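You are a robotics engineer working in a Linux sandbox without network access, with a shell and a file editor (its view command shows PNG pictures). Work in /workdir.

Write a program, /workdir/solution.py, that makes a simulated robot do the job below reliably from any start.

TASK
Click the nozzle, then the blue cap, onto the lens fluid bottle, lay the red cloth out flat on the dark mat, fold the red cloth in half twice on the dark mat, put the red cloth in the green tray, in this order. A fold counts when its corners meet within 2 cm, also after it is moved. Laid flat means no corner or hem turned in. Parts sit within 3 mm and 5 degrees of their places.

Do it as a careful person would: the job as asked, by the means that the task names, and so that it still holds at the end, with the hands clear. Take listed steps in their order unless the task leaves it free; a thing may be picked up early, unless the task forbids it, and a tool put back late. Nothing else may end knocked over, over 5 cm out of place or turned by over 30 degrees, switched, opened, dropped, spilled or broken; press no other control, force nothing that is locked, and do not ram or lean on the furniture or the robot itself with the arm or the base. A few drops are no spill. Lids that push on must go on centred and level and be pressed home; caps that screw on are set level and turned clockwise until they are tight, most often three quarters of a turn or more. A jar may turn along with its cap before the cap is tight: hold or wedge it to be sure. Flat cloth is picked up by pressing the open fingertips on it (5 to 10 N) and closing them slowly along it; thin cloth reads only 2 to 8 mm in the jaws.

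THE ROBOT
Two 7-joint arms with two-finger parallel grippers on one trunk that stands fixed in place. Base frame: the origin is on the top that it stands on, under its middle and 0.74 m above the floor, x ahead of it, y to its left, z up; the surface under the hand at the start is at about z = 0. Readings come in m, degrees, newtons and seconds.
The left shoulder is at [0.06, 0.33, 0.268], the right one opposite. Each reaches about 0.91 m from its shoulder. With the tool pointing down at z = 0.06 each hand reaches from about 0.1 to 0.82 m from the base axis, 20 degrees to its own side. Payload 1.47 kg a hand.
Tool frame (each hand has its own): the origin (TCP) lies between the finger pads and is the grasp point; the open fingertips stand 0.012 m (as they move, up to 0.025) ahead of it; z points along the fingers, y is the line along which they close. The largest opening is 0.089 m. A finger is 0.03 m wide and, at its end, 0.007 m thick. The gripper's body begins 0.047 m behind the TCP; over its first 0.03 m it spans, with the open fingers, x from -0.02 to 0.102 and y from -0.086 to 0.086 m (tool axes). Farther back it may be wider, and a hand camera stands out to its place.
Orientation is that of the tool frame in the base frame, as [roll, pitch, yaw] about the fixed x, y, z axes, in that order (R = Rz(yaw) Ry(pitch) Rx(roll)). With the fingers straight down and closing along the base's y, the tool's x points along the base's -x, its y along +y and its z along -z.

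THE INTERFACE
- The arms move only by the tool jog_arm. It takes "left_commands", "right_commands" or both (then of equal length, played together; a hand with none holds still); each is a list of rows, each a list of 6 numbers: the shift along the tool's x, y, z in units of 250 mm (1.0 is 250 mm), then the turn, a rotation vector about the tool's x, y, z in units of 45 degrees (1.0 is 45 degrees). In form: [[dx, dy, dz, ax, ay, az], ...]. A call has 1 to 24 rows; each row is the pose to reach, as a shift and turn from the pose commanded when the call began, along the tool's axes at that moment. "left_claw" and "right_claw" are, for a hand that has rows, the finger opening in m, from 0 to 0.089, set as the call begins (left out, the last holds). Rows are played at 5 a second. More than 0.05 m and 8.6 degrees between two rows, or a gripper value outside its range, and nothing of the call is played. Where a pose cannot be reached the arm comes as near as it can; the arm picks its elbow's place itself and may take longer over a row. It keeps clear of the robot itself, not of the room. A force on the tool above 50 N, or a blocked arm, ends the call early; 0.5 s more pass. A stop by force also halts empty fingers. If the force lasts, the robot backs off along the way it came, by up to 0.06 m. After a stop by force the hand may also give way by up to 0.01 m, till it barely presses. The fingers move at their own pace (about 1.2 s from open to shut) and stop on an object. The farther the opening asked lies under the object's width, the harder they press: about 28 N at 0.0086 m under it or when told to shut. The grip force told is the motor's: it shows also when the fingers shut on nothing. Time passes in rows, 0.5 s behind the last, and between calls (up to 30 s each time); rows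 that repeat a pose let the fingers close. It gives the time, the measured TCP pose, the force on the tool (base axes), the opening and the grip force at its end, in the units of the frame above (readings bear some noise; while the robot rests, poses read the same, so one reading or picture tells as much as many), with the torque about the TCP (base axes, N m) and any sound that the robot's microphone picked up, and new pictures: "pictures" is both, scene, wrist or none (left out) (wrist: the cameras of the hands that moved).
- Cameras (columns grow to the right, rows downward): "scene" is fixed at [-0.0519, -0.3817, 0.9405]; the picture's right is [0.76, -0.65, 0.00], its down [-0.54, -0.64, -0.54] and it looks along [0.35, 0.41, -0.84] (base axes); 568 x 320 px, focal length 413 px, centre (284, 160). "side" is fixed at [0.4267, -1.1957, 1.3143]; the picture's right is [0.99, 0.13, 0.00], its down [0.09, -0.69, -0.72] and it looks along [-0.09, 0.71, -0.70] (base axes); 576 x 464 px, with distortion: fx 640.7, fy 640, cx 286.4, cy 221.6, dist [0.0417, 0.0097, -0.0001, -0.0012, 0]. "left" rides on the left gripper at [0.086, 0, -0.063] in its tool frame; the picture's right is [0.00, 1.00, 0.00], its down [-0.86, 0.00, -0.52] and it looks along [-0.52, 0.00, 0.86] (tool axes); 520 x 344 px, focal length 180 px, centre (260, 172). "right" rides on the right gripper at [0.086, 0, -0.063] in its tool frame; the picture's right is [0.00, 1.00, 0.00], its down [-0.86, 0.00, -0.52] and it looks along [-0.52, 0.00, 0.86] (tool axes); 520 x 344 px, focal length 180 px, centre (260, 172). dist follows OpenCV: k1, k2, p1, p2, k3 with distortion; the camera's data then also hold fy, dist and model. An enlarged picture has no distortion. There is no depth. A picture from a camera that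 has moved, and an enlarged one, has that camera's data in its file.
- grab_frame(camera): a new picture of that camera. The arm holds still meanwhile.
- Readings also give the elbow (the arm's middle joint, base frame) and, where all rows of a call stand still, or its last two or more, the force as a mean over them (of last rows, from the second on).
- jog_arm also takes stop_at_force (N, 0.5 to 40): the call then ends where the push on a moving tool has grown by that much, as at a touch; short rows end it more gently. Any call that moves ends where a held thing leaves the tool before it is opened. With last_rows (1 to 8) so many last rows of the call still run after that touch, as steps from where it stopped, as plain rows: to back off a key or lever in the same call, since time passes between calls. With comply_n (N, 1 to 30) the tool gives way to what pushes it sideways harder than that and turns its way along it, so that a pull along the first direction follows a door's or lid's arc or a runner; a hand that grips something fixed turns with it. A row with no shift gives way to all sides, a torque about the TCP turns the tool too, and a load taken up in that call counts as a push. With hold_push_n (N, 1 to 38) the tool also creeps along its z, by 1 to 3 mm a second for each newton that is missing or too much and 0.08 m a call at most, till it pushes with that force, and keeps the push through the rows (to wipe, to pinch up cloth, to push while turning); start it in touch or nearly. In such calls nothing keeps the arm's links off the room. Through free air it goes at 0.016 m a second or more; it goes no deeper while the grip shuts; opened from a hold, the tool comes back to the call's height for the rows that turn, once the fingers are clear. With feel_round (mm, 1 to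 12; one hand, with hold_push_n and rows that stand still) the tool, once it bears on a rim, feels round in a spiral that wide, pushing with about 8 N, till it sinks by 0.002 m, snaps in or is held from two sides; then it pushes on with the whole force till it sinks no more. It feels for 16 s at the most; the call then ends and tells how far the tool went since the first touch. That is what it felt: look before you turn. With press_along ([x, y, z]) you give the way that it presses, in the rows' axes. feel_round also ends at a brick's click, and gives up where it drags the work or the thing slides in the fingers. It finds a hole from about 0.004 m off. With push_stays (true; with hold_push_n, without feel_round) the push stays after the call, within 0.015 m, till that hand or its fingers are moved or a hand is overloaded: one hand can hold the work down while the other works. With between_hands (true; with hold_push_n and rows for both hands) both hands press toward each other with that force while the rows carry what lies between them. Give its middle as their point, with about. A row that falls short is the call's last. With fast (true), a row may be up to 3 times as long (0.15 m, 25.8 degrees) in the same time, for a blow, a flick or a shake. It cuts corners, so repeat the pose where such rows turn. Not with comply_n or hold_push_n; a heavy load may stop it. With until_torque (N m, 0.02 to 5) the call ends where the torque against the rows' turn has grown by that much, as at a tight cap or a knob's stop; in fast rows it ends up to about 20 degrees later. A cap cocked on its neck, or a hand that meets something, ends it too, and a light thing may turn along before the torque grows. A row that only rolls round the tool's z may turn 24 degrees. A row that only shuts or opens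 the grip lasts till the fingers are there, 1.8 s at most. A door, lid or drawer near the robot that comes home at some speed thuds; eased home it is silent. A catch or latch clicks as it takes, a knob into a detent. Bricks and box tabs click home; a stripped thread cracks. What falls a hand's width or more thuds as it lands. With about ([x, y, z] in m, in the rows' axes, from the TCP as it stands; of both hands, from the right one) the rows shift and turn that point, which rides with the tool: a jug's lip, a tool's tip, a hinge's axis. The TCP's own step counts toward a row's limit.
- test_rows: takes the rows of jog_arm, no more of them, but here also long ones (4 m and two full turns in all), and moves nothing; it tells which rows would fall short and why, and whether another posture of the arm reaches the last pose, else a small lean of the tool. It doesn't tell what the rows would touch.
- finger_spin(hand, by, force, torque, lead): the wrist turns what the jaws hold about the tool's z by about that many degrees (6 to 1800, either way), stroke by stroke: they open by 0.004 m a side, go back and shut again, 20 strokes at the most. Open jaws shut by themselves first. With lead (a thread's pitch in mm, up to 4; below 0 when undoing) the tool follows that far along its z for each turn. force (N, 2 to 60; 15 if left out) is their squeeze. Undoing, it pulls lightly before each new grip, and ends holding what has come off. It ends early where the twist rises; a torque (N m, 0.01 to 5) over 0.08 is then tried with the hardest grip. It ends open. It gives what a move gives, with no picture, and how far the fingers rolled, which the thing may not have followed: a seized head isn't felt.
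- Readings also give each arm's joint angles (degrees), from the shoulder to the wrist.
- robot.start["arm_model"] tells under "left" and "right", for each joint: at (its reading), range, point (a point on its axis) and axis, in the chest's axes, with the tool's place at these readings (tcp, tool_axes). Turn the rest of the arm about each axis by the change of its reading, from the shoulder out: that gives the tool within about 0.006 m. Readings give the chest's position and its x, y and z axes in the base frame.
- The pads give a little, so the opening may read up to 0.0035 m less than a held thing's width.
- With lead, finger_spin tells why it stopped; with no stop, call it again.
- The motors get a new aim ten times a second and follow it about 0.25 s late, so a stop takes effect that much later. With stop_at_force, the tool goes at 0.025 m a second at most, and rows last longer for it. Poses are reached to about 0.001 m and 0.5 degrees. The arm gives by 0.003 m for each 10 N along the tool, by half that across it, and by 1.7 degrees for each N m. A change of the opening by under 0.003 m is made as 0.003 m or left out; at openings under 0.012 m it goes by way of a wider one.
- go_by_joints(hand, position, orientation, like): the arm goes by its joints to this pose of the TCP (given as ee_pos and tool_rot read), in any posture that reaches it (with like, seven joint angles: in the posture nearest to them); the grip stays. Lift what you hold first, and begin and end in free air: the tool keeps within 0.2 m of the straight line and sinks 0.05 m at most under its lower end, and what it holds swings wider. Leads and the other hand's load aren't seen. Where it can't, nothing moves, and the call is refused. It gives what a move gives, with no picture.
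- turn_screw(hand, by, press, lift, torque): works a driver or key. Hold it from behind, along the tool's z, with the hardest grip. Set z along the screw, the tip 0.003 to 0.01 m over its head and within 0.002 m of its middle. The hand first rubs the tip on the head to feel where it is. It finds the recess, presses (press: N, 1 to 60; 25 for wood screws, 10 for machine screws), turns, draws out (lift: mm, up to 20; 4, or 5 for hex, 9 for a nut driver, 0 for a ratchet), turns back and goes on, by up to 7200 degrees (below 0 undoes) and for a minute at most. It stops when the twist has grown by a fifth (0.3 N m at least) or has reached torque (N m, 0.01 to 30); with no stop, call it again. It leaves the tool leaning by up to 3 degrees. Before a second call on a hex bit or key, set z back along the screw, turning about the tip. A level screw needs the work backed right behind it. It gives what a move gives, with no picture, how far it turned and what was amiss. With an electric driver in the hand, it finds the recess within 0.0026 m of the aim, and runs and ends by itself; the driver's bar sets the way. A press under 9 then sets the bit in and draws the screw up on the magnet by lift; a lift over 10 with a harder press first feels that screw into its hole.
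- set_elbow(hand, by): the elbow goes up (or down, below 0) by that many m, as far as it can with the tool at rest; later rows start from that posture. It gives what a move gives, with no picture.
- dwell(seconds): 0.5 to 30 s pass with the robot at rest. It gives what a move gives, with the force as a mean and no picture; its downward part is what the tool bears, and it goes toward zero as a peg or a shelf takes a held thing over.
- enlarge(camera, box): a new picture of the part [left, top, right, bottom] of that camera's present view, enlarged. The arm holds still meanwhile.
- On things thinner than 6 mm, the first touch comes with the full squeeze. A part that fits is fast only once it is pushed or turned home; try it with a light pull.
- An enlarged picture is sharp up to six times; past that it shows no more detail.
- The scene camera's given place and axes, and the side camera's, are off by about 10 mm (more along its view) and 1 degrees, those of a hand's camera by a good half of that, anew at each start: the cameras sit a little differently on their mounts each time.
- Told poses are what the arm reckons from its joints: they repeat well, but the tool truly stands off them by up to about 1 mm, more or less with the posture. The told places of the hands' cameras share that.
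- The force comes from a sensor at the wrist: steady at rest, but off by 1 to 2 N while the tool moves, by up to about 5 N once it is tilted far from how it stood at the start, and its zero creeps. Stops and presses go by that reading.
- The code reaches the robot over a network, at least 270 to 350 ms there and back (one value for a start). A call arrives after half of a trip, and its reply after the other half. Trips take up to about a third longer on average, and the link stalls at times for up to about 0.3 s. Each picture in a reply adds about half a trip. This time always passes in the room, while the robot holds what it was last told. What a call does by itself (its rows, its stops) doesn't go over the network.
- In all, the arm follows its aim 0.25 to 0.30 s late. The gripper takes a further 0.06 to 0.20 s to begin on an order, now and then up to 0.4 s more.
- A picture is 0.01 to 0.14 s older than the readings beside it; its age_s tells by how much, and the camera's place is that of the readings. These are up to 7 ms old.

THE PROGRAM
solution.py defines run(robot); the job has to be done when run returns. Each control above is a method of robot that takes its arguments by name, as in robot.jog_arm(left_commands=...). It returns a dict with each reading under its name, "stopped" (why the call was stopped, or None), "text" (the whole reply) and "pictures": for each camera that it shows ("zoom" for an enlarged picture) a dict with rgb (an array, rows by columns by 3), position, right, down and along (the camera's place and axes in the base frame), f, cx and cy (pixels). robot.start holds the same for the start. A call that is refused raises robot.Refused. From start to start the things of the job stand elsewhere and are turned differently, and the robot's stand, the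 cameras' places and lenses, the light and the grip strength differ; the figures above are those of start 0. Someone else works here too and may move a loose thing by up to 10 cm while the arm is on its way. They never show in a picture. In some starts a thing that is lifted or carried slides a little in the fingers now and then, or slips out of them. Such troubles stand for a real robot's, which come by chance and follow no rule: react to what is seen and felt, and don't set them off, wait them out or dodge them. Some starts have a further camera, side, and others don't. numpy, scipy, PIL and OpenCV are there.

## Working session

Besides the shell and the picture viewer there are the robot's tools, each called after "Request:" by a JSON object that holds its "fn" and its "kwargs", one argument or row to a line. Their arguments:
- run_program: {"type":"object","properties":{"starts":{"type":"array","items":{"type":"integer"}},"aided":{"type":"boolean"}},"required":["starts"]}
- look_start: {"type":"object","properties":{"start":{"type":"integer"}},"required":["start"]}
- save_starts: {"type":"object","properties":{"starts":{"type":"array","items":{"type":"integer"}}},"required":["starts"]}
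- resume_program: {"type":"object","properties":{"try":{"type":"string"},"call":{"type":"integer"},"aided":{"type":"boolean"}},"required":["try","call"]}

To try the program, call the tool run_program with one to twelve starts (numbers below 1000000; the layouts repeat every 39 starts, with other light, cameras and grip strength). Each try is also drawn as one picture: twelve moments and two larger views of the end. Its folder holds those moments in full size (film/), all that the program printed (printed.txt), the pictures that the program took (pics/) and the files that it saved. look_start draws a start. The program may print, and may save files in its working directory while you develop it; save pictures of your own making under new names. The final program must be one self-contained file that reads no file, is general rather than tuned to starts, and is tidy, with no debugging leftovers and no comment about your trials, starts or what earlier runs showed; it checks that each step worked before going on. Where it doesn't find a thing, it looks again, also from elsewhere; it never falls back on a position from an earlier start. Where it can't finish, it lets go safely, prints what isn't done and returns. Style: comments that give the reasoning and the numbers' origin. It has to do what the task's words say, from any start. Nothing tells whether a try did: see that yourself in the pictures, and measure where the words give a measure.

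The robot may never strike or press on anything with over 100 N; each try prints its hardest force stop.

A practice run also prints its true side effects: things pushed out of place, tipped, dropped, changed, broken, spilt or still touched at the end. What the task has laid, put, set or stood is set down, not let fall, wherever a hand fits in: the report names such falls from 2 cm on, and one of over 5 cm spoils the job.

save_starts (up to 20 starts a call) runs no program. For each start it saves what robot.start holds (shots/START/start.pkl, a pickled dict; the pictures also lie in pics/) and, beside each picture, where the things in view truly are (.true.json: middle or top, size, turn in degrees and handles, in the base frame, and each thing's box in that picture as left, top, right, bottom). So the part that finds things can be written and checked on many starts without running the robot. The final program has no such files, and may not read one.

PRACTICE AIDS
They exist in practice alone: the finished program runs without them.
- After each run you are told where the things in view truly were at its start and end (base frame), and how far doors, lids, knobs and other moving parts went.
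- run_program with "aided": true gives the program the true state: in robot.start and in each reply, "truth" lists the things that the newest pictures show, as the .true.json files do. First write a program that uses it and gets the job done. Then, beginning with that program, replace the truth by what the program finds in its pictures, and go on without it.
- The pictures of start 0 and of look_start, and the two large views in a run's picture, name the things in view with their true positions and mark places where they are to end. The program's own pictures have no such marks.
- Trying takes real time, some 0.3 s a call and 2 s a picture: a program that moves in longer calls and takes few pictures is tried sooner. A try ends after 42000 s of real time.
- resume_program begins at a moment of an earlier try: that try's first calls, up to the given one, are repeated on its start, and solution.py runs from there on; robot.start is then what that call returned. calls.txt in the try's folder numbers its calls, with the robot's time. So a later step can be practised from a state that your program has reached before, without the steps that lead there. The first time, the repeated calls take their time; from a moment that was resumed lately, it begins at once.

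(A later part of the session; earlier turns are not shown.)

```bash
cd /workdir; cat dev/flatten.py
```

```text
def grips_at(shape, tip, toward):
    """Places to pinch a tip, each with the azimuth of the ridge that the jaws will raise; the best first."""
    arms = sorted(tip.arms, key=lambda arm: -arm @ toward)
    if 72 < tip.angle < 108 and tip.chance > 0.3:
        # A square corner is taken just inside one hem, best with the ridge along the line that will be
        # pulled taut; a tab stays under the outer finger, which later draws the ridge out again.
        grips = [(tip.xy + along * 0.013 + across * 0.031, azimuth(-along)) for along, across in (arms, arms[::-1])]
        grips = [grip for grip in grips if shape.depth(grip[0]) > 0.007]
        if grips:
            return grips
    # Otherwise go in toward the bulk of the cloth nearby: a crease made close to a corner stays as a dog-ear.
    cloth = shape.plan.place(np.argwhere(shape.mask)[::5, ::-1])
    inward = unit(cloth[np.linalg.norm(cloth - tip.xy, axis=1) < 0.06].mean(axis=0) - tip.xy)
    if tip.angle > 140:
        return [(tip.xy + inward * 0.031, azimuth(inward) + 90 + turn) for turn in (0, 30, -30)]
    return [(tip.xy + inward * 0.045, azimuth(-inward) + turn) for turn in (0, 35, -35)]


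def pair_worth(shape, a, b):
    """How well two tips promise to open the cloth. Best are the two ends of one hem."""
    length, worth = dist(a.xy, b.xy), 0.0
    for tip, other in ((a, b), (b, a)):
        aside = np.degrees(np.arccos(np.clip(max(arm @ unit(other.xy - tip.xy) for arm in tip.arms), -1, 1)))
        worth += tip.chance * np.interp(aside, (12, 35), (2.0, 1.0))
    # Tips farther apart than a hem is long would fold the cloth to a triangle.
    return worth + np.interp(length, (0.15, 0.27, 0.305, 0.33), (0.0, 1.0, 1.0, -0.5 if shape.area < 0.4 * SIDE ** 2 else -2.5))


def hem_pairs(shape, corner):
    """(worth, corner, point) for points part of the way along a corner's two hems.

    Hung from such a pair, the cloth lets the corner's other hem fall straight, which brings out the next corner.
    """
    for way, length in itertools.product((1, -1), (0.17, 0.2, 0.145)):
        along = shape.follow(corner, way)
        beyond = along[np.linalg.norm(shape.line[along] - corner.xy, axis=1) > length]
        if len(beyond):
            point = Tip(shape, beyond[0])
            point.angle, point.chance = 180, 0.0
            point.k = "h"  #DEV
            # Of a heap, hardly any other tip is what it seems.
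            yield 2 * corner.chance + 8 * min(shape.straight_run(corner, way), 0.15) - 3 * abs(length - 0.17) \
                + (0.7 if shape.area < 0.4 * SIDE ** 2 else -0.4), corner, point


class Flattener(ClothWork):
    """Lays the cloth out flat on the mat."""

    def __init__(self, bench):
        super().__init__(bench)
        self.random = np.random.default_rng(0)
        self.last_held, self.missed, self.last_area, self.chanciness = [], [], 0.0, 0.0
        self.swept, self.pulls, self.slides, self.turned = [], 0, [], False
        # The flat cloth is to lie as far right as tray and bottle allow, for the right arm's reach.
        mat = self.room.mat
        for y in np.arange(max(mat.middle[1] - 0.06, 0.10), mat.middle[1] + 0.08, 0.01):
            sheet = Rectangle((0.41, y), 0, (SIDE + 0.08, SIDE))
            hem = np.linspace(*sheet.corners()[2:], 9)
            if self.room.tray.outside(hem).min() > 0.04 and sheet.outside(self.room.things["bottle"]) > 0.07:
                break
        self.place = sheet.middle

    def lay_flat(self):
        """Spread the cloth by its best corners until it lies open, then sweep out what is left."""
        self.swept, self.pulls, self.slides, self.turned = [], 0, [], False
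        for _ in range(ROUNDS):
            shape = self.view(tag="flat")
            try:
                if not self.improve(shape):
                    return shape
            except Setback as setback:
                print("Trying again:", setback)
        raise Failed("the cloth would not lie flat")

    def improve(self, shape):
        """Do the one thing that the cloth needs most. False if it lies flat already."""
        on_mat = self.room.mat.outside(shape.line).max() < 0 < self.room.tray.outside(shape.line).min() - 0.005
        # Turned over, the cloth has the strip that was held lying on its top, and is that much shorter.
        area, side = (0.66, 0.18) if self.turned else (0.8, 0.22)
        lies_open = shape.area > area * SIDE ** 2 and shape.sides.min() > side and shape.missing.max() < 0.05
        if lies_open and not on_mat and self.slide(shape, self.place - shape.middle):
            return True
        if on_mat and lies_open:
            faults = self.faults(shape)
            LOG("FAULTS", [(round(1000 * f[0]), f[1], f[2]) for f in faults if f[0] > 0.008])  #DEV
            if self.sweep_worst(shape, faults):
                return True
            # Creases shorten a lane a little, but a turned hem costs 5 % of the area and a turned corner 10 mm.
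            if max(faults)[0] < 0.015 and shape.missing.max() < 0.012:
                self.pulls += 1
                if self.pulls <= 3 and self.square_up(shape):
                    return True
                if shape.diagonals.min() > DIAGONAL - 0.01 and shape.area > 0.995 * SIDE ** 2:
                    return False
        # What sweeping leaves is folded under. A large flap falls open when the cloth hangs; a
        # small one has set, and has to come to the top.
        stuck = shape.area < self.last_area + 0.03 * SIDE ** 2
        turn_over = on_mat and lies_open and len(self.swept) > 0 and (stuck or shape.missing.max() < 0.025)
        plans = self.plan_spread(shape, stuck, turn_over, self.last_held)
        self.swept, self.pulls, self.slides, self.turned = [], 0, [], turn_over
        self.last_held, self.last_area = [], 0.0 if turn_over else shape.area
        for poses, path, way in itertools.islice(plans, 3):
            if self.feasible(poses, path):
                self.spread(poses, path, way)
                return True
        self.fetch(shape)
        return True

    def slide(self, shape, by):
        """Drag the open cloth along the mat, pressing on its leading corner. False if that can't be done."""
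        if len(self.slides) >= 2 or any(by @ before < 0 for before in self.slides):
            return False
        corner = max(shape.corners, key=lambda corner: corner @ by)
        xy, options = corner + unit(shape.middle - corner) * 0.045, []
        for hand, turn in itertools.product(HANDS, range(0, 360, 45)):
            poses = [by_fingertips(hand, place, arm_azimuth(hand, xy) + turn) for place in (xy, xy + by)]
            room = min(self.grip_room({hand: pose}) for pose in poses)
            room = min(room, self.room.margin({**self.bench.parking, **above({hand: poses[0]})}))
            options.append((min(room, 0.015) - strain({hand: poses[0]}), room, hand, *poses))
        _, room, hand, first, last = max(options, key=lambda option: option[0])
        LOG("SLIDE room %.3f" % room, hand, xy, by)  #DEV
        if room < 0:
            return False
        self.slides.append(by)
        mark(self, [xy, xy + by], "slide")  #DEV
        self.hover({hand: first})
        self.set_on({hand: first}, 0.012)
        self.bench.stay([hand], 2, hold_push_n=4)
        self.bench.shift([hand], by, speed=0.05, rest=1, hold_push_n=4)
        self.withdraw([hand])
        self.room.things["cloth"] = shape.middle + by
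        self.swept = [(xy + by, way, shortfall) for xy, way, shortfall in self.swept]
        return True

    def feasible(self, poses, path):
        """Bring the hands over their grips, and ask the robot whether it could go on from there."""
        try:
            self.hover(poses)
        except Setback:
            return False
        return self.bench.can_go({hand: [poses[hand]] + steps for hand, steps in by_hand(path).items()})

    def fetch(self, shape):
        """Lift the cloth by one tip, so that it unfolds by its weight, and draw it out on the mat."""
        options = []
        for tip in shape.tips:
            worth = tip.chance + 0.2 * self.random.random()
            for xy, ridge in grips_at(shape, tip, tip.arms[0])[:2]:
                for hand in HANDS:
                    for yaw in (ridge, ridge + 180):
                        pose = astride(hand, xy, yaw)
                        # In the end the cloth trails behind the hand as it lay, with the same face up.
                        last = pose.yaw + wrap(azimuth(-self.DRAW[hand]) - azimuth(tip.inward))
                        twist = abs(last - arm_azimuth(hand, self.place))
                        if self.grip_room({hand: pose}) > 0:
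                            cost = np.linalg.norm(pose.lean) / 30 + max(twist - 100, 0) / 200 + arm_radius(hand, xy)
                            options.append((worth - cost - 30 * strain({hand: pose}), hand, pose, last))
        if not options:
            raise Failed("the cloth shows no tip to take it by")
        _, hand, pose, last = max(options, key=lambda option: option[0])
        mark(self, [pose.xy], "fetch " + hand[0])  #DEV
        self.hover({hand: pose})
        if self.pinch({hand: pose}):
            self.draw_out(hand, last)
        else:
            self.withdraw([hand])

    DRAW = {"left": heading(80), "right": heading(-80)}     # each hand draws toward its own side

    def draw_out(self, hand, yaw):
        """Carry the cloth, hanging from one hand, to the other side of the mat and draw it back across."""
        bench, way = self.bench, self.DRAW[hand]
        held = bench.aim[hand].but(lean=(0, 0))
        yaw = np.clip(yaw, *(arm_azimuth(hand, self.place) + np.array([-125, 125])))
        middle = self.room.mat.middle
        ends = [Pose(self.place + way * 0.15 + (-0.05, 0.03 + aside), 0.03, yaw) for aside in np.arange(0, 0.08, 0.01)]
        end = max(ends, key=lambda end: min(self.room.margin({hand: within_reach(hand, end.but(xy=end.xy + way * 0.02))}), 0.008)).xy
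        start = end - way * 0.335
        start[1] = np.clip(start[1], middle[1] - 0.13, bench.parking["left"].xy[1] - 0.22)
        # Hanging by a corner the cloth is 0.41 m long; from 0.54 m it clears the bottle.
        high = [held.but(z=0.25), held.but(z=0.54), Pose((held.xy + start) / 2, 0.54, (held.yaw + yaw) / 2),
                Pose(start, 0.48, yaw)]
        self.carry([{hand: pose} for pose in high], rest=5)
        low = [Pose(start + way * 0.01, 0.40, yaw)] + [Pose(end + way * run, z, yaw) for run, z in ((-0.025, 0.07), (0.005, 0.045), (0, 0.03))]
        self.carry([{hand: pose} for pose in low], speed=0.15)
        self.unpinch([hand], way)
        self.room.things["cloth"] = self.place

    def plan_spread(self, shape, stuck, turn_over, last_held):
        """Grips on pairs of tips that the two hands can take, with the way to carry them; the most promising first."""
        offers = [(pair_worth(shape, a, b), a, b) for a, b in itertools.combinations(shape.tips, 2)]
        offers += [pair for tip in shape.tips if tip.chance > 0.4 and not turn_over for pair in hem_pairs(shape, tip)]
        pairs = []
        for worth, a, b in offers:
            # The same two tips again would only bring the same result.
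            again = sum(min(dist(xy, a.xy), dist(xy, b.xy)) < 0.07 for xy in last_held) == 2
            missed = sum(min(dist(xy, a.xy), dist(xy, b.xy)) < 0.05 for xy in self.missed)
            if dist(a.xy, b.xy) > 0.12 and worth > 0:
                pairs.append((worth + self.chanciness * self.random.random() - 2.0 * (again and stuck) - missed, a, b))
        self.chanciness = min(self.chanciness + 0.1, 0.5)
        for _, a, b in sorted(pairs, key=lambda pair: -pair[0])[:12]:
            ways = [*self.ways_to_hang(shape, a, b, turn_over), *self.ways_to_hang(shape, b, a, turn_over)]
            if ways:
                LOG("PAIR", a.k, b.k, round(dist(a.xy, b.xy), 2), "worth %.2f" % _, "over", turn_over)  #DEV
                yield max(ways, key=lambda option: option[0])[1:]

    def stances(self, shape, hand, tip, toward):
        """(cost, pose) for the ways in which a hand can stand on a tip."""
        for rank, (xy, ridge) in enumerate(grips_at(shape, tip, toward)):
            for flip, lean in itertools.product((0, 180), (0, 12)):
                # Hands that stand close have to lean away from each other.
                pose = astride(hand, xy, ridge + flip, heading(ridge) * lean * np.sign(heading(ridge) @ toward))
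                if self.grip_room({hand: pose}) > 0.002:
                    yield rank / 200 + flip / 90000 + np.linalg.norm(pose.lean) / 1500, pose

    def ways_to_hang(self, shape, left, right, turn_over):
        """Workable ways (score, grips, path, direction of the lay) for these tips in these hands."""
        line = unit(left.xy - right.xy)
        if abs(wrap(90 - azimuth(line))) > 115:
            return
        stances = itertools.product(self.stances(shape, "left", left, -line), self.stances(shape, "right", right, line))
        grips = ((a + b, dict(zip(HANDS, poses))) for (a, b), poses in
                 sorted((tuple(zip(*pair)) for pair in stances), key=lambda pair: sum(pair[0])))
        for cost, poses in itertools.islice((grip for grip in grips if self.grip_room(grip[1]) > 0.002), 6):
            # Drawn on the way that it already trails, the cloth keeps the same face up.
            middle, turn = midpoint(poses), wrap(90 - bearing(poses))
            way = 1 if ((middle - shape.middle) @ heading(-turn) > -0.02) != turn_over else -1
            hang = np.array([0.225 if way > 0 else self.room.mat.middle[0] + 0.18, self.place[1]])
            # Off the mat the cloth goes up first, to pass over the bottle.
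            shares = np.linspace(0, 1, 7) ** (1 if self.room.mat.outside(shape.middle) < 0 else 2.2)
            path = [carried(upright(poses), middle + (hang - middle) * t, z, turn * t)
                    for t, z in zip(shares, (0.14, 0.25, 0.36, 0.38, 0.38, 0.38, 0.38))]
            # Near the end of its range a wrist stops turning along, and the cloth twists instead.
            twist = 0.0
            for step, share in zip(path, shares):
                for hand, limits in (("left", (-150, 140)), ("right", (-105, 190))):
                    free, middle_yaw = step[hand].yaw, arm_azimuth(hand, step[hand].xy)
                    yaw = free + (np.clip(free, *limits) - free) * min(1, 3 * share)
                    step[hand].yaw = np.clip(yaw, middle_yaw - 163, middle_yaw + 163)
                    twist = max(twist, abs(step[hand].yaw - free))
            steps = [poses] + [eased(step) for step in path]
            halfway = [{hand: a[hand].toward(b[hand], 0.5) for hand in HANDS} for a, b in zip(steps, steps[1:])]
            room = min(self.path_room(path), *(self.room.margin(step) + 0.005 for step in halfway))
            if room > 0.002:
                room = min(room, 0.01) + min(self.path_room(self.lay_path(path[-1], way, self.place[1])[-1:]), 0) / 2
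                yield room - (abs(turn) + 10 * twist) / 30000 - cost, poses, path, way

    @staticmethod
    def lay_path(poses, way, y):
        """Steps that draw the hanging cloth down; the last is where the hands end after letting go.

        It hangs 0.25 m long, and drawing it 0.035 m farther than that pulls it straight. The hands
        land moving a little backward, so that the tab beyond the jaws is not tucked under.
        """
        back, height = V.now.get("land", (0.003, 0.045))
        return [carried(upright(poses), np.array([midpoint(poses)[0] + way * run, y]), z)
                for run, z in ((0.01, 0.29), (0.225, 0.08), (0.285, height), (0.285 - back, 0.03), (0.305, 0.03))]

    def pull_taut(self):
        """Part the hands until the cloth between them pulls with 2 N, then ease off."""
        bench = self.bench
        poses = dict(bench.aim)
        middle, z = midpoint(poses), poses["left"].z
        # Grips on opposite corners are 0.35 m apart; a pull along that line would skew the weave.
        bench.move(carried(poses, middle, z, wider=0.34 - width(poses)), speed=0.025, stop_at_force=2)
        return carried(poses, middle, z, wider=width(bench.aim) - 0.005 - width(poses))

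    def spread(self, poses, path, way):
        """Hang the cloth from two tips, pull them apart and draw it down flat across the mat."""
        bench = self.bench
        mark(self, [p.xy for p in poses.values()], "way %d" % way)  #DEV
        held = self.pinch(poses)
        self.missed = [] if len(held) == 2 else self.missed + [poses[hand].xy for hand in HANDS if hand not in held]
        if len(held) < 2:
            return self.unpinch(HANDS)
        self.carry(path)
        taut = self.pull_taut()
        held = self.holding(HANDS)
        LOG("TAUT %.3f" % width(taut), held)  #DEV
        if len(held) < 2:
            for hand in HANDS:
                if hand not in held:
                    bench.park(hand)
            for hand in held:
                self.draw_out(hand, bench.aim[hand].yaw)
            return
        bench.move(taut, rest=5)
        V.pick("land", ((0.003, 0.045), (0.010, 0.052)))  #DEV
        lays = [self.lay_path(taut, way, self.place[1] + aside) for aside in np.arange(0, 0.09, 0.01)]
        lay = max(lays, key=lambda lay: min(self.path_room(lay[1:]), 0.008))
        # The arms cut corners, so they rest before they turn back.
        self.carry(lay[:3], speed=0.15, rest=1)
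        self.carry(lay[3:4], speed=0.06)
        self.last_held = [pose.xy for pose in lay[-1].values()]
        self.unpinch(HANDS, (way, 0))
        self.room.things["cloth"] = midpoint(lay[-1]) - (way * 0.13, 0)

    def faults(self, shape):
        """(shortfall, side, share) for the lanes along both hems and the middle, toward each side."""
        return [(SIDE - np.ptp(shape.span(*shape.lane(side, share))), side, share)
                for side in range(4) for share in (0.02, 0.5, 0.98)]

    def sweep_worst(self, shape, faults):
        """Sweep along the lane that falls shortest, unless that has proved of no use. True if anything was done."""
        options, swept = [], self.swept
        for shortfall, side, share in faults:
            start, end = shape.lane(side, share)
            # The fault lies at the end where the outline falls back, or else where the shading is uneven.
            cut = dist(start, end) - shape.span(start, end)[1]
            start, end = shape.lane(side, np.clip(share, 0.06, 0.94))
            way = unit(end - start)
            rough = shape.roughness(end - way * 0.08, end - way * 0.006)
            in_vain = [was for xy, along, was in swept if was < shortfall + 0.004
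                       and dist(xy, end) < 0.06 and (along @ way > 0.7 or shortfall > 0.014)]
            if shortfall > 0.008 and not in_vain and sum(was < shortfall + 0.004 for _, _, was in swept[-2:]) < 2:
                options.append((shortfall + 2 * cut + rough / 50, shortfall, start, end))
        if not options or len(swept) >= 8:
            return False
        options.sort(key=lambda option: -option[0])
        for rank, (_, shortfall, start, end) in enumerate(options):
            way = unit(end - start)
            # The finger starts behind the free edge of anything that is folded back, and runs out past the hem.
            if self.sweep(start + way * 0.045, end - way * (min(shortfall, 0.09) + 0.035), start + way * (SIDE + 0.012), shape.middle):
                swept.append((end, way, shortfall))
                return True
            # Where the hands have no room for the worst fault, the cloth is moved.
            if rank == 0 and shortfall > 0.012 and self.slide(shape, 0.04 * unit(self.place + (0, 0.03) - end)):
                return True
        return False

    def sweep(self, pin, start, end, middle):
        """Hold the cloth down with one hand and slide the other's fingertips over it. False if they can't."""
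        bench, way, options = self.bench, unit(end - start), []
        inward = left_of(way) * np.sign(left_of(way) @ (middle - pin))
        for hand, (inset, back) in itertools.product(HANDS, ((0.0, 0), (0.0, 14), (0.03, 14))):
            # The hand that holds may lean back toward its shoulder, out of the other arm's way.
            held = heading(arm_azimuth(OTHER[hand], pin)) * back
            for lean, side, turn in np.ndindex(3, 2, 4):
                poses = {hand: by_fingertips(hand, start, azimuth(way) + 90 + 180 * side, way * 12 * lean),
                         OTHER[hand]: by_fingertips(OTHER[hand], pin + inward * inset, azimuth(way) + 90 * turn, held)}
                last = within_reach(hand, poses[hand].but(xy=poses[hand].xy + end - start))
                room = min(self.grip_room(poses), self.grip_room({**poses, hand: last}))
                options.append((min(room, 0.015) - strain(poses) - inset / 3 - (room < 0), room, hand, poses, last))
        _, room, hand, poses, last = max(options, key=lambda option: option[0])
        LOG("SWEEP room %.3f" % room, hand, start, end)  #DEV
        if room < 0:
            return False
        mark(self, [start, end], "sweep")  #DEV
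        self.hover(poses)
        self.set_on(poses, 0.012)
        bench.stay([OTHER[hand]], 3, hold_push_n=8)
        bench.stay([hand], 2, hold_push_n=3)
        bench.move({hand: last.but(z=bench.aim[hand].z)}, speed=0.04, rest=1, hold_push_n=3)
        self.withdraw(HANDS)
        return True

    def square_up(self, shape):
        """Pull the shorter diagonal out: a woven cloth keeps a skew, which would part the folded corners."""
        diagonals = shape.diagonals
        LOG("SKEW", diagonals)  #DEV
        if np.ptp(diagonals) < 0.007 and diagonals.min() > DIAGONAL - 0.008:
            return False
        ends = shape.corners[int(np.argmin(diagonals))::2]
        for a, b in (ends, ends[::-1]):
            way = unit(b - a)
            if self.sweep(a + way * 0.04, b - way * 0.04, b + way * (np.ptp(diagonals) / 2 + 0.006 - 0.04), shape.middle):
                return True
        return False
```

```bash
cd /workdir; cat dev/bench.py dev/space.py dev/clothsee.py; diff dev/fold_v7.py dev/fold.py
```

```text
FINGERTIP = 0.025   # nearly shut, the fingertips stand this far ahead of the TCP
CLEAR = 0.20        # at this height the fingers pass over everything on the table
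NEAR = 0.42         # this near its shoulder a hand can swing and turn clear of the wall
# Views of the table before the robot (hand, place and height of the camera, yaw), each wrist turned three ways.
SURVEY = (("right", (0.36, 0.0), 0.36, -80), ("right", (0.26, -0.03), 0.40, 10), ("right", (0.28, 0.03), 0.42, 100),
          ("left", (0.38, 0.18), 0.45, 0), ("left", (0.36, 0.12), 0.36, -100), ("left", (0.38, 0.25), 0.40, 90))


def drawn_in(hand, pose):
    return pose.but(xy=SHOULDER[hand][:2] + NEAR * heading(arm_azimuth(hand, pose.xy)), z=min(pose.z, 0.35), lean=(0, 0))


def by_fingertips(hand, xy, yaw, lean=(0.0, 0.0)):
    """The pose whose shut fingertips touch the table at xy."""
    pose = within_reach(hand, Pose(xy, FINGERTIP, wrist_yaw(hand, xy, yaw), lean))
    return pose.but(xy=pose.xy - FINGERTIP * pose.R[:2, 2])


def astride(hand, xy, yaw, lean=(0.0, 0.0)):
    """The pose whose open fingertips touch the table to both sides of xy.

    For reach it may only lean along the gap between them, or one finger would stay in the air. It
    then stands on the fingers' rear corners, 15 mm from their middle, so it goes forward for that.
    """
    yaw = wrist_yaw(hand, xy, yaw)
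    for more in sorted(range(-39, 40, 3), key=abs):
        pose = Pose(xy + heading(yaw) * np.clip(more / 600, -0.01, 0.01), FINGERTIP, yaw, lean + heading(yaw) * more)
        pose = pose.but(xy=pose.xy - FINGERTIP * pose.R[:2, 2])
        if 0.148 < stretch(hand, pose) < 0.635:
            return pose
    return Pose(xy, FINGERTIP, yaw, lean)


class Bench(Arms):
    """The arms with their cameras, and what they have found out about the table."""

    def __init__(self, robot):
        super().__init__(robot)
        self.room = Room()
        self.mounts = {hand: np.zeros(6) for hand in HANDS}
        # Where a hand waits: high, on its own side, out of the other hand's way and view.
        self.parking = {"left": Pose((0.26, 0.48), 0.28, 10), "right": Pose((0.33, -0.27), 0.30, 0)}

    def go(self, hand, pose):
        """Take an empty hand to a pose high over the table, with its fingers open. True if it got there."""
        if self.aim[hand].z < CLEAR - 0.01 or self.opening(hand) < OPEN - 0.005:
            self.move({hand: self.aim[hand].but(z=max(CLEAR, self.aim[hand].z))}, claw=OPEN)
        stops = [pose]
        if self.room.mat is not None and self.arc_room(hand, self.aim[hand], pose) < 0.02:
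            stops = [drawn_in(hand, end) for end in (self.aim[hand], pose) if arm_radius(hand, end.xy) > NEAR + 0.01] + stops
        for stop in stops:
            try:
                if not self.swing(hand, stop):
                    return False
            except self.robot.Refused:
                if self.room.mat is None or self.room.before_wall(body(hand, within_reach(hand, stop))) > 0:
                    self.move({hand: within_reach(hand, stop)}, rest=1, stop_at_force=15)
        return dist(self.aim[hand].p, pose.p) < 0.015

    def arc_room(self, hand, a, b):
        """Going by its joints, a hand swings round its shoulder; how far from the wall does it stay at the least?"""
        radius = max(arm_radius(hand, a.xy), arm_radius(hand, b.xy))
        bearings = np.linspace(arm_azimuth(hand, a.xy), arm_azimuth(hand, b.xy), 9)
        poses = [a.toward(b, t).but(xy=SHOULDER[hand][:2] + radius * heading(bearing))
                 for t, bearing in zip(np.linspace(0, 1, 9), bearings)]
        return min(self.room.before_wall(body(hand, pose)[:9]) for pose in poses)

    def park(self, hand):
        if dist(self.aim[hand].p, self.parking[hand].p) > 0.01:
            self.go(hand, self.parking[hand])

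    def picture(self, hand):
        """A new picture. The camera's told place strays from the told tool by a millimetre, so it is worked out anew."""
        data = self.note(self.robot.grab_frame(camera=hand))["pictures"][hand]
        pose = self.measured(hand)
        return Picture({**data, "position": pose.p + pose.R @ CAMERA_IN_TOOL}, self.mounts[hand])

    def close_up(self, hand, picture, points, border=8):
        """An enlarged picture of the part of the present view that holds these points."""
        pixels = picture.project(points)
        low = np.maximum(pixels.min(axis=0) - border, 0)
        high = np.minimum(pixels.max(axis=0) + border, picture.rgb.shape[1::-1])
        box = [int(edge) for edge in (*low, *high)]
        data = self.robot.enlarge(camera=hand, box=box)["pictures"]["zoom"]
        return Picture({**data, "position": picture.data["position"]}, self.mounts[hand])

    def look(self, hand, xy, height, yaw):
        if self.room.mat is not None:
            # The walls behind the mat and to its left leave no room to look from farther out.
            xy = np.minimum(xy, self.room.mat.middle + (0.17, 0.25))
        # Nor can the arm fold up so far as to look down close by its shoulder.
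        xy = xy + heading(arm_azimuth(hand, xy)) * max(0.2 - arm_radius(hand, xy), 0)
        self.park(OTHER[hand])
        self.go(hand, camera_over(hand, xy, height, yaw))
        return self.picture(hand)

    def survey(self):
        """Find the mat and the tray, and calibrate both hand cameras on the mat's edges."""
        self.park("left")
        views = []
        for aside in (0.0, -0.06, 0.06):
            for hand, (x, y), height, yaw in SURVEY:
                views.append((hand, self.look(hand, (x, y + aside), height, yaw).data))
            mat = find_mat([Picture(data) for _, data in views])
            if mat is not None:
                mounts, mat, error = calibrate(views, mat)
                LOG("CALIB", error, mat.middle, mat.size, mounts)  #DEV
                if error < 0.6 and dist(mat.size, MAT_SIZE) < 0.015:
                    self.mounts, self.room.mat = mounts, mat
                    self.parking["left"] = Pose((0.26, max(0.48, mat.middle[1] + 0.36)), 0.28, 10)
                    return self.find_tray()
        raise Failed("the dark mat is nowhere in sight")

    def find_tray(self):
        """Look for the tray beside the mat, and measure it from straight above."""
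        mat = self.room.mat
        around = mat.middle + (0.1, -0.35) if self.room.tray is None else self.room.tray.middle
        for turn in (0, 0, -30, 30, 0):
            tray = spot_tray(self.look("right", around, 0.42, turn), mat)
            if tray is None:
                around = around + (-0.06, turn / 200)
            elif dist(tray.middle, around) < 0.07 and np.abs(tray.size - TRAY_SIZE).max() < 0.012:
                self.room.tray = Rectangle(tray.middle, tray.yaw, (TRAY_SIZE, TRAY_SIZE))
                LOG("TRAY", tray.middle, tray.yaw, tray.size, tr(self, "green tray"))  #DEV
                return
            else:
                around = np.minimum(tray.middle, mat.middle + 0.2)
        # With the cloth over its rim the tray can't be measured, and its last place stands.
        if self.room.tray is None:
            raise Failed("the green tray is nowhere in sight")

    def touch(self, hand, pose, thickness=0.012):
        """Lower the hand at this place until the fingertips meet what lies there, no thicker than told."""
        # The force reading wavers while the tool moves, so a stop in mid-air is no touch.
        for _ in range(3):
            self.move({hand: pose.but(z=FINGERTIP - 0.02)}, speed=0.025, stop_at_force=3)
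            if self.aim[hand].z < FINGERTIP + thickness:
                return True
        return False

    def shift(self, hands, by=(0.0, 0.0), up=0.0, **options):
        return self.move({hand: self.aim[hand].but(xy=self.aim[hand].xy + by, z=self.aim[hand].z + up)
                          for hand in hands}, **options)

    def rise(self, hands, z=CLEAR, **options):
        return self.move({hand: within_reach(hand, self.aim[hand].but(z=z)) for hand in hands}, **options)


def body(hand, pose):
    """Balls (x, y, z, radius) that cover the arm at this pose, with its elbow up.

    The hand's sizes are those told for the gripper and its camera; upper arm (0.298 m) and forearm
    (0.351 m) come from the arm model.
    """
    R, shoulder = pose.R, SHOULDER[hand]
    own = np.array([[0, 0, 0.005, 0.025], [0, 0.055, -0.055, 0.032], [0, -0.055, -0.055, 0.032],
                    [0.075, 0.025, -0.075, 0.035], [0.075, -0.025, -0.075, 0.035],
                    [0, 0, -0.09, 0.05], [0, 0, -0.14, 0.05], [0, 0, -0.19, 0.05], [0, 0, -0.25, 0.055]])
    flange = pose.p - 0.247 * R[:, 2] - shoulder
    wrist = flange - 0.076 * unit(flange - R[:, 2] * (flange @ R[:, 2]))
    span = np.linalg.norm(wrist)
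    along = (0.298 ** 2 - 0.351 ** 2 + span ** 2) / (2 * span)
    up = unit(np.array([0, 0, span ** 2]) - wrist * wrist[2])
    elbow = wrist / span * along + up * np.sqrt(max(0.298 ** 2 - along ** 2, 0))
    links = np.vstack([np.linspace(wrist, elbow, 7), np.linspace(elbow, 0 * elbow, 6)[1:]]) + shoulder
    # The links are 0.12 m thick, and the robot keeps 0.04 m more away from its shoulders.
    radii = np.r_[np.full(6, 0.06), np.linspace(0.06, 0.10, 6)]
    return np.vstack([np.c_[pose.p + own[:, :3] @ R.T, own[:, 3]], np.c_[links, radii]])


def gap(balls, others):
    between = np.linalg.norm(balls[:, None, :3] - others[None, :, :3], axis=2)
    return float((between - balls[:, None, 3] - others[None, :, 3]).min())


def post(xy, height, radius):
    return np.array([[xy[0], xy[1], z, radius] for z in np.arange(0, height + 0.001, radius)])


class Room:
    """What is known of the table: the mat, the tray and the places of the small things."""

    def __init__(self):
        self.mat = self.tray = None
        self.things = {}

    def rim(self):
        """Balls that cover the tray's rim."""
        corners = self.tray.corners()
        points = np.linspace(corners, np.roll(corners, 1, axis=0), 12).reshape(-1, 2)
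        return np.c_[points, np.full((len(points), 2), TRAY_HEIGHT / 2)]

    def before_wall(self, balls):
        """A wall stands 10 cm behind the mat, and further right a window sill juts out to 6 cm."""
        free = np.where(balls[:, 1] - balls[:, 3] < self.mat.middle[1] - 0.1, 0.055, 0.085)
        return float((self.mat.middle[0] + self.mat.size[0] / 2 + free - balls[:, 0] - balls[:, 3]).min())

    def off_wall(self, hand, pose):
        """The pose, leant back about the fingertips as far as the arm's reach and the wall ask for."""
        for lean in range(0, 36, 3):
            leant = within_reach(hand, pose.but(lean=pose.lean + (lean, 0)))
            leant = leant.but(xy=pose.xy - FINGERTIP * (leant.R - pose.R)[:2, 2])
            if self.before_wall(body(hand, leant)) > 0.003:
                break
        return leant

    def arm_room(self, hand, pose):
        """How far, in m, an arm at this pose is from the ends of its joints, the wall and the robot's posts."""
        own = body(hand, pose)
        return min(0.645 - stretch(hand, pose), stretch(hand, pose) - 0.138,
                   (168 - abs(pose.yaw - arm_azimuth(hand, pose.xy))) / 1000, self.before_wall(own),
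                   gap(own[:9], np.vstack([post((0, 0), 0.3, 0.035), post(SHOULDER[hand], 0.27, 0.065)])))

    def margin(self, poses):
        """The least room, in m, that hands at work on the cloth have at these poses; below 0 they can't be there."""
        balls = {hand: body(hand, pose) for hand, pose in poses.items()}
        room = [gap(*balls.values())] if len(balls) == 2 else []
        for hand, pose in poses.items():
            room += [self.arm_room(hand, pose), arm_radius(hand, pose.xy) - 0.15,
                     gap(balls[hand], post(self.things["bottle"], 0.08, 0.026)) - 0.01]
            if pose.z < 0.055:
                room += [abs(self.tray.outside(pose.xy)) - 0.025, gap(balls[hand][1:9], self.rim())]
        return min(room)

SIDE = 0.29     # the cloth is a square of this side
DIAGONAL = SIDE * np.sqrt(2)


class Tip:
    """A point where the cloth's outline turns outward sharply."""

    def __init__(self, shape, index):
        line, count = shape.line, len(shape.line)
        self.index = index
        fits = []
        for way in (1, -1):
            arm = line[(index + way * np.arange(3, 15)) % count]
            middle = arm.mean(axis=0)
            axis = np.linalg.svd(arm - middle)[2][0]
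            fits.append((middle, axis * np.sign(axis @ (arm[-1] - arm[0]))))
        (p, a), (q, b) = fits
        self.arms = (a, b)
        self.angle = float(np.degrees(np.arccos(np.clip(a @ b, -1, 1))))
        self.inward = unit(a + b + 0.01 * left_of(a - b))
        self.xy = line[index]
        apex = p + a * np.linalg.lstsq(np.c_[a, -b], q - p, rcond=None)[0][0]
        if dist(apex, self.xy) < 0.005:
            self.xy = apex
        # The odds of a true corner lying flat fall with the sheen and with the angle's distance from
        # a right one (a logistic fit on tips whose kind was known).
        odds = np.exp(-2.7 - min(abs(self.angle - 88), 40) / 19) / (self.sheen(shape) + 0.005)
        self.chance = odds / (1 + odds)

    def sheen(self, shape):
        """How pale the rim is near the tip: a fold shines where it turns down, a hem doesn't."""
        near = (self.index + np.arange(-14, 15)) % len(shape.line)
        inward = np.array([unit(left_of(shape.line[(k + 2) % len(shape.line)] - shape.line[k - 2])) for k in near])
        # Cuts across the outline, from 4 mm outside to 10 mm inside.
        rgb = shape.plan.sample(shape.line[near, None] + np.linspace(-0.004, 0.01, 15)[:, None] * inward[:, None]) + 1
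        pale = rgb[..., 1:].mean(axis=-1)
        rim = pale[:, 3:10].max(axis=1) - np.maximum(pale[:, 0], pale[:, -3:].mean(axis=1))
        body = (pale / rgb[..., 0])[:, 7:]
        return np.maximum(rim, 0).mean() / np.median(rgb[:, -4:, 0]) + np.clip(body - np.percentile(body, 20), 0, 1).mean()


class Shape:
    """The cloth as one picture shows it from above."""

    def __init__(self, plan, mask):
        self.plan, self.mask = plan, mask
        self.area = mask.sum() * plan.step ** 2
        self.middle = plan.place(np.argwhere(mask).mean(axis=0)[::-1])
        raw = ndimage.gaussian_filter1d(plan.place(outline(mask)), 1.2, axis=0, mode="wrap")
        if cv2.contourArea(raw.astype(np.float32), oriented=True) < 0:
            raw = raw[::-1]
        raw = np.vstack([raw, raw[:1]])
        run = np.r_[0, np.cumsum(np.linalg.norm(np.diff(raw, axis=0), axis=1))]
        # The outline runs counterclockwise with a point every 2 mm.
        self.line = np.stack([np.interp(np.arange(0, run[-1], 0.002), run, raw[:, k]) for k in (0, 1)], axis=1)
        ahead, behind = np.roll(self.line, -7, axis=0) - self.line, self.line - np.roll(self.line, 7, axis=0)
        turn = np.degrees(np.arctan2(behind[:, 0] * ahead[:, 1] - behind[:, 1] * ahead[:, 0],
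                                     np.sum(behind * ahead, axis=1)))
        peaks = (turn > 35) & (turn == ndimage.maximum_filter1d(turn, 15, mode="wrap"))
        self.tips = [Tip(self, index) for index in np.flatnonzero(peaks)]
        self.whole = not (cv2.dilate(mask.astype(np.uint8), disc(4)) & ~plan.seen).any()
        self.corners = self.fit_corners()
        self.sides = np.linalg.norm(np.roll(self.corners, -1, axis=0) - self.corners, axis=1)
        self.missing = np.array([-self.depth(corner) for corner in self.corners])
        outermost = self.line[np.argmax(self.line @ (self.corners - self.middle).T, axis=0)]
        self.diagonals = np.linalg.norm(outermost[:2] - outermost[2:], axis=1)

    def fit_corners(self):
        """Counterclockwise corners of the four straight lines that follow the outline best."""
        box = Rectangle.around(self.line).corners()
        corners = box
        for _ in range(2):
            along = np.roll(corners, -1, axis=0) - corners
            length = np.maximum(np.linalg.norm(along, axis=1), 1e-6)
            offset = self.line[:, None] - corners
            share = np.sum(offset * along, axis=2) / length ** 2
            away = np.abs(offset[..., 0] * along[:, 1] - offset[..., 1] * along[:, 0]) / length
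            fits = []
            for side in range(4):
                points = self.line[(away.argmin(axis=1) == side) & (np.abs(share[:, side] - 0.5) < 0.4)]
                if len(points) < 10:
                    return box
                fits.append(cv2.fitLine((points * 1000).astype(np.float32), cv2.DIST_HUBER, 1.0, 0.01, 0.01)[:, 0])
            corners = np.array([(a[2:] + a[:2] * np.linalg.lstsq(np.c_[a[:2], -b[:2]], b[2:] - a[2:], rcond=None)[0][0])
                                for a, b in zip(np.roll(fits, 1, axis=0), fits)], float) / 1000
            if np.abs(corners - box).max() > 0.05:
                return box
        return corners

    def follow(self, tip, way):
        """Indices of the outline's points from a tip on, counterclockwise (way 1) or clockwise (-1)."""
        return (tip.index + way * np.arange(150)) % len(self.line)

    def straight_run(self, tip, way):
        """How far from a tip the outline stays within 8 mm of a straight line."""
        points = self.line[self.follow(tip, way)] - tip.xy
        bent = (k for k in range(10, 150) if np.abs(points[:k] @ left_of(unit(points[k]))).max() > 0.008)
        return float(np.linalg.norm(points[next(bent, -1)]))

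    def lane(self, side, share):
        """The ends of a line right across the cloth, from the opposite side to a place along this one."""
        a, b, c, d = np.roll(self.corners, -side, axis=0)
        return d + (c - d) * share, a + (b - a) * share

    def span(self, start, end):
        """How far from `start` toward `end` the cloth begins and ends, in a band 4 mm wide."""
        way, offsets = unit(end - start), self.line - start
        runs = (offsets @ way)[np.abs(offsets @ left_of(way)) < 0.002]
        return (runs.min(), runs.max()) if len(runs) else (0.0, 0.0)

    def roughness(self, start, end):
        """How much the cloth's shading varies along a line; ridges and loose hems raise it."""
        light = np.log(self.plan.sample(np.linspace(start, end, 30)[None])[0, :, 0] + 5)
        return float(np.abs(np.diff(ndimage.gaussian_filter1d(light, 1))).sum())

    def depth(self, xy):
        """How far inside the outline a point lies (below 0: outside)."""
        return cv2.pointPolygonTest((self.line * 1000).astype(np.float32), tuple(np.asarray(xy) * 1000.0), True) / 1000


def find_cloth(picture, mat, around, reach, step=0.001, z=0.002):
    """The largest red patch near a place, or None. Other clothes lie left of the mat and don't count."""
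    plan = Plan(picture, np.asarray(around) - reach, np.asarray(around) + reach, step, z)
    rgb = cv2.GaussianBlur(plan.rgb, (0, 0), 0.7)
    red = redness(rgb) * plan.seen
    patches = blobs(cv2.morphologyEx((red > 0.2).astype(np.uint8), cv2.MORPH_OPEN, disc(2)))
    core = next((patch for patch in itertools.islice(patches, 3)
                 if np.all(plan.place(np.argwhere(patch).mean(axis=0)[::-1]) < mat.middle + 0.28)), None)
    if core is None or core.sum() * step ** 2 < 0.004:
        return None
    mask = red > 0.5 * np.median(red[core])
    # Where the cloth slopes away from the camera it shines pale pink, while the table is yellowish.
    r, g, b = np.moveaxis(rgb, -1, 0)
    pink = (r - g - np.abs(g - b) > 0.06 * r) & (g > 1.2 * np.median(g[core])) & plan.seen
    mask |= pink & (ndimage.distance_transform_edt(~mask) * step < 0.008)
    mask = cv2.morphologyEx(mask.astype(np.uint8), cv2.MORPH_CLOSE, disc(2))
    return Shape(plan, ndimage.binary_fill_holes(next(m for m in blobs(mask) if (m & core).any())))
1a2,7
> NONE = {"left": 0.0, "right": 0.0}
> 
> 
> def lowered(poses, by):
>     return {hand: pose.but(z=pose.z - by[hand]) for hand, pose in poses.items()}
> 
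10c16
<     def fold_path(self, poses, ridge, end, thickness, tilt):
---
>     def fold_path(self, poses, ridge, end, thickness, tilt, deep=NONE, skim=0.0):
17c23
<         hang = [carried(poses, middle + (end - way * 0.235 - middle) * t, 0.20, turn * t) for t in np.linspace(0, 1, 4)]
---
>         hang = [lowered(carried(poses, middle + (end - way * (0.235 + skim) - middle) * t, 0.20, turn * t), deep) for t in np.linspace(0, 1, 4)]
19,21c25,28
<         lay = ((0.235, 0.165, 0), (0.225, 0.135, 0), (0.16, 0.115, 0), (0.065, thickness + 0.03, 1), (0.022, thickness + 0.003, 1))
<         lay = [{hand: tipped(pose, -way * tilt * share, height) for hand, pose in carried(poses, end - way * before, 0, turn).items()}
<                for before, height, share in lay]
---
>         lay = ((0.235 + skim, 0.165, 0), (0.225 + skim, 0.135, 0), (0.16 + skim, 0.12 if skim else 0.115, 0), (0.159, 0.112 if skim else 0.115, 0),
>                (0.065, thickness + 0.03, 1), (0.022, thickness + 0.003, 1))
>         lay = [{hand: tipped(pose.but(xy=pose.xy - way * deep[hand] * share), -way * tilt * share, height - deep[hand] * (1 - share))
>                 for hand, pose in carried(poses, end - way * before, 0, turn).items()} for before, height, share in lay]
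23c30
<         return hang, lay, {hand: pose.but(xy=pose.xy + way * 0.033, z=pose.z + 0.004) for hand, pose in lay[-1].items()}
---
>         return hang, lay, {hand: pose.but(xy=pose.xy + way * (0.033 + deep[hand]), z=pose.z + 0.004) for hand, pose in lay[-1].items()}
25c32
<     def lay_fold(self, poses, ridge, end, thickness, tilt):
---
>     def lay_fold(self, poses, ridge, end, thickness, tilt, deep=NONE, skim=0.0):
27c34
<         hang, lay, brush = self.fold_path(poses, ridge, end, thickness, tilt)
---
>         hang, lay, brush = self.fold_path(poses, ridge, end, thickness, tilt, deep, skim)
109c116
<         if all(low <= self.bench.opening(hand) < 0.006 for hand, low in zip(HANDS, (left, right))):
---
>         if all(low <= self.bench.opening(hand) < 0.0075 for hand, low in zip(HANDS, (left, right))):
111c118
<         self.unpinch(HANDS, over=0.006, opening=0.045)
---
>         self.unpinch(HANDS, over=0.006, opening=0.045 if ORDER[1] == 1 else 0.066)
114c121
<     def plan_packet(self, poses, tilt):
---
>     def plan_packet(self, poses, tilt, deep, skim):
130c137
<             hang, lay, brush = self.fold_path(poses, ridge, end, 0.012, tilt)
---
>             hang, lay, brush = self.fold_path(poses, ridge, end, 0.012, tilt, deep, skim)
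132,133c139,140
<                 LOG("PACKET cost %.0f" % cost, ridge, end, "turn %.0f" % wrap(azimuth(tray.middle - end) - ridge + 90), "tilt", tilt)  #DEV
<                 return ridge, end, 0.012, tilt
---
>                 LOG("PACKET cost %.0f" % cost, ridge, end, "turn %.0f" % wrap(azimuth(tray.middle - end) - ridge + 90), "tilt", tilt, "skim", skim)  #DEV
>                 return ridge, end, 0.012, tilt, deep, skim
153c160,162
<         plan = next(filter(None, (self.plan_packet(poses, tilt) for tilt in (40, 25, 15, 0))), None)
---
>         kind, skim = V.pick("kind", KINDS), V.pick("skim", (0.0, 0.05))
>         deep = {"left": 0.015 * (kind == "both"), "right": 0.015}
>         plan = next(filter(None, (self.plan_packet(poses, tilt, deep, run) for tilt in (40, 25, 15, 0) for run in (skim, 0.0))), None)
158,160c167,168
<         self.pinch_strip(poses)
<         # Two nested ridges read about 3.3 mm and one alone 2 mm; at the closed edge the layers can't part.
<         if not self.ridges(0.0008, 0.0026):
---
>         self.pinch_strip(poses, kind)
>         if not self.ridges(0.0008, 0.0008):
162c170
<         self.carry([carried(poses, midpoint(poses), 0.085)], speed=0.08, rest=1)
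---
>         self.carry([lowered(carried(poses, midpoint(poses), 0.085), deep)], speed=0.08, rest=1)
166c174
<     def pinch_strip(self, poses):
---
>     def pinch_strip(self, poses, kind):
169c177
<         order, end = V.pick("order", ("seq", "sim")), V.pick("end", ("off", "off", "light"))
---
>         left, right = {"left": poses["left"]}, {"right": poses["right"]}
171c179,184
<         self.set_on(poses, RIDGE)
---
>         if kind == "wide":
>             bench.move({hand: pose.but(z=0.05) for hand, pose in poses.items()}, claw=0.07, rest=1)
>             self.set_on(right, 0.07)
>             self.set_on(left, RIDGE)
>         else:
>             self.set_on(poses, RIDGE)
173,193c186,209
<         bench.stay(HANDS, 3, hold_push_n=8)
<         for hands in (["left"], ["right"]) if order == "seq" else (HANDS,):
<             own = {hand: poses[hand] for hand in hands}
<             self.draw_in(own, 8, 2, RIDGE, 0.016)
<             if "right" in hands:
<                 offsets(self, "drawn", -left_of(across)); peek(self, "drawn")  #DEV
<             if end == "off":
<                 bench.move({hand: pose.but(z=free[hand] + 0.003) for hand, pose in own.items()}, rest=1)
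<                 if "right" in hands:
<                     peek(self, "eased")  #DEV
<                 bench.stay(own, claw=0.0)
<             else:
<                 bench.stay(own, 4, hold_push_n=2)
<                 if "right" in hands:
<                     peek(self, "eased")  #DEV
<                 bench.stay(own, 2, hold_push_n=2, claw=0.0)
<             if "right" not in hands:
<                 bench.shift(["left"], up=0.02, speed=0.05, stop_at_force=2.5)
<                 bench.shift(["left"], across * 0.015, speed=0.01, stop_at_force=2)
<         bench.move({hand: pose.but(z=0.04) for hand, pose in poses.items()}, speed=0.06, rest=1)
<         peek(self, "shut"); LOG("PINCH", [(h, bench.opening(h), bench.reading[h + "_grasp_force"]) for h in HANDS]); LOG("TRIAL", order, end, [bench.opening(h) for h in HANDS])  #DEV
---
>         bench.stay(HANDS, 3, hold_push_n=7 if kind == "wide" else 8)
>         own = poses
>         if kind != "both":
>             own = right
>             self.draw_in(left, 8, 2, RIDGE, 0.016)
>             bench.stay(left, 2, hold_push_n=4, claw=0.0)
>             bench.shift(left, up=0.02, speed=0.05, stop_at_force=2.5)
>             bench.shift(left, across * 0.015, speed=0.01, stop_at_force=2)
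>         start = 0.07
>         if kind != "wide":
>             start = 0.06
>             self.draw_in(own, 8, 2, RIDGE, 0.015)
>             bench.move({hand: pose.but(z=free[hand] + 0.010) for hand, pose in own.items()}, rest=1)
>             bench.stay(own, 4, claw=start)
>             offsets(self, "seeded", -left_of(across)); peek(self, "seeded")  #DEV
>             for hand, pose in own.items():
>                 bench.touch(hand, pose)
>             bench.stay(own, 3, hold_push_n=7)
>         self.draw_in(own, 7, 4, start, 0.016)
>         peek(self, "drawn")  #DEV
>         bench.stay(own, 3, hold_push_n=3)
>         bench.stay(own, 2, hold_push_n=3, claw=0.0)
>         bench.move({hand: pose.but(z=0.055 - 0.015 * (hand in own)) for hand, pose in poses.items()}, speed=0.06, rest=1)
>         offsets(self, "shut", -left_of(across)); peek(self, "shut"); LOG("TRIAL", kind, [(bench.opening(h), bench.reading[h + "_grasp_force"]) for h in HANDS])  #DEV
211c227
<     def to_tray(self, shape, front):
---
>     def to_tray(self, shape, front, depth=0.02):
220c236
<             pose = astride(hand, back + front * (last - 0.018 + opening / 2), azimuth(front) + turn, -front * 10)
---
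>             pose = astride(hand, back + front * (last - depth + opening / 2), azimuth(front) + turn, -front * 10)
239a256,257
>         part = next((k for k, step in enumerate(path) if dist(step.xy, shut.xy) > 0.09), 5)  #DEV
>         self.carry([{hand: step} for step in path[:part]], speed=0.06, rest=1); offsets(self, "cm", front); path = path[part:]  #DEV
```

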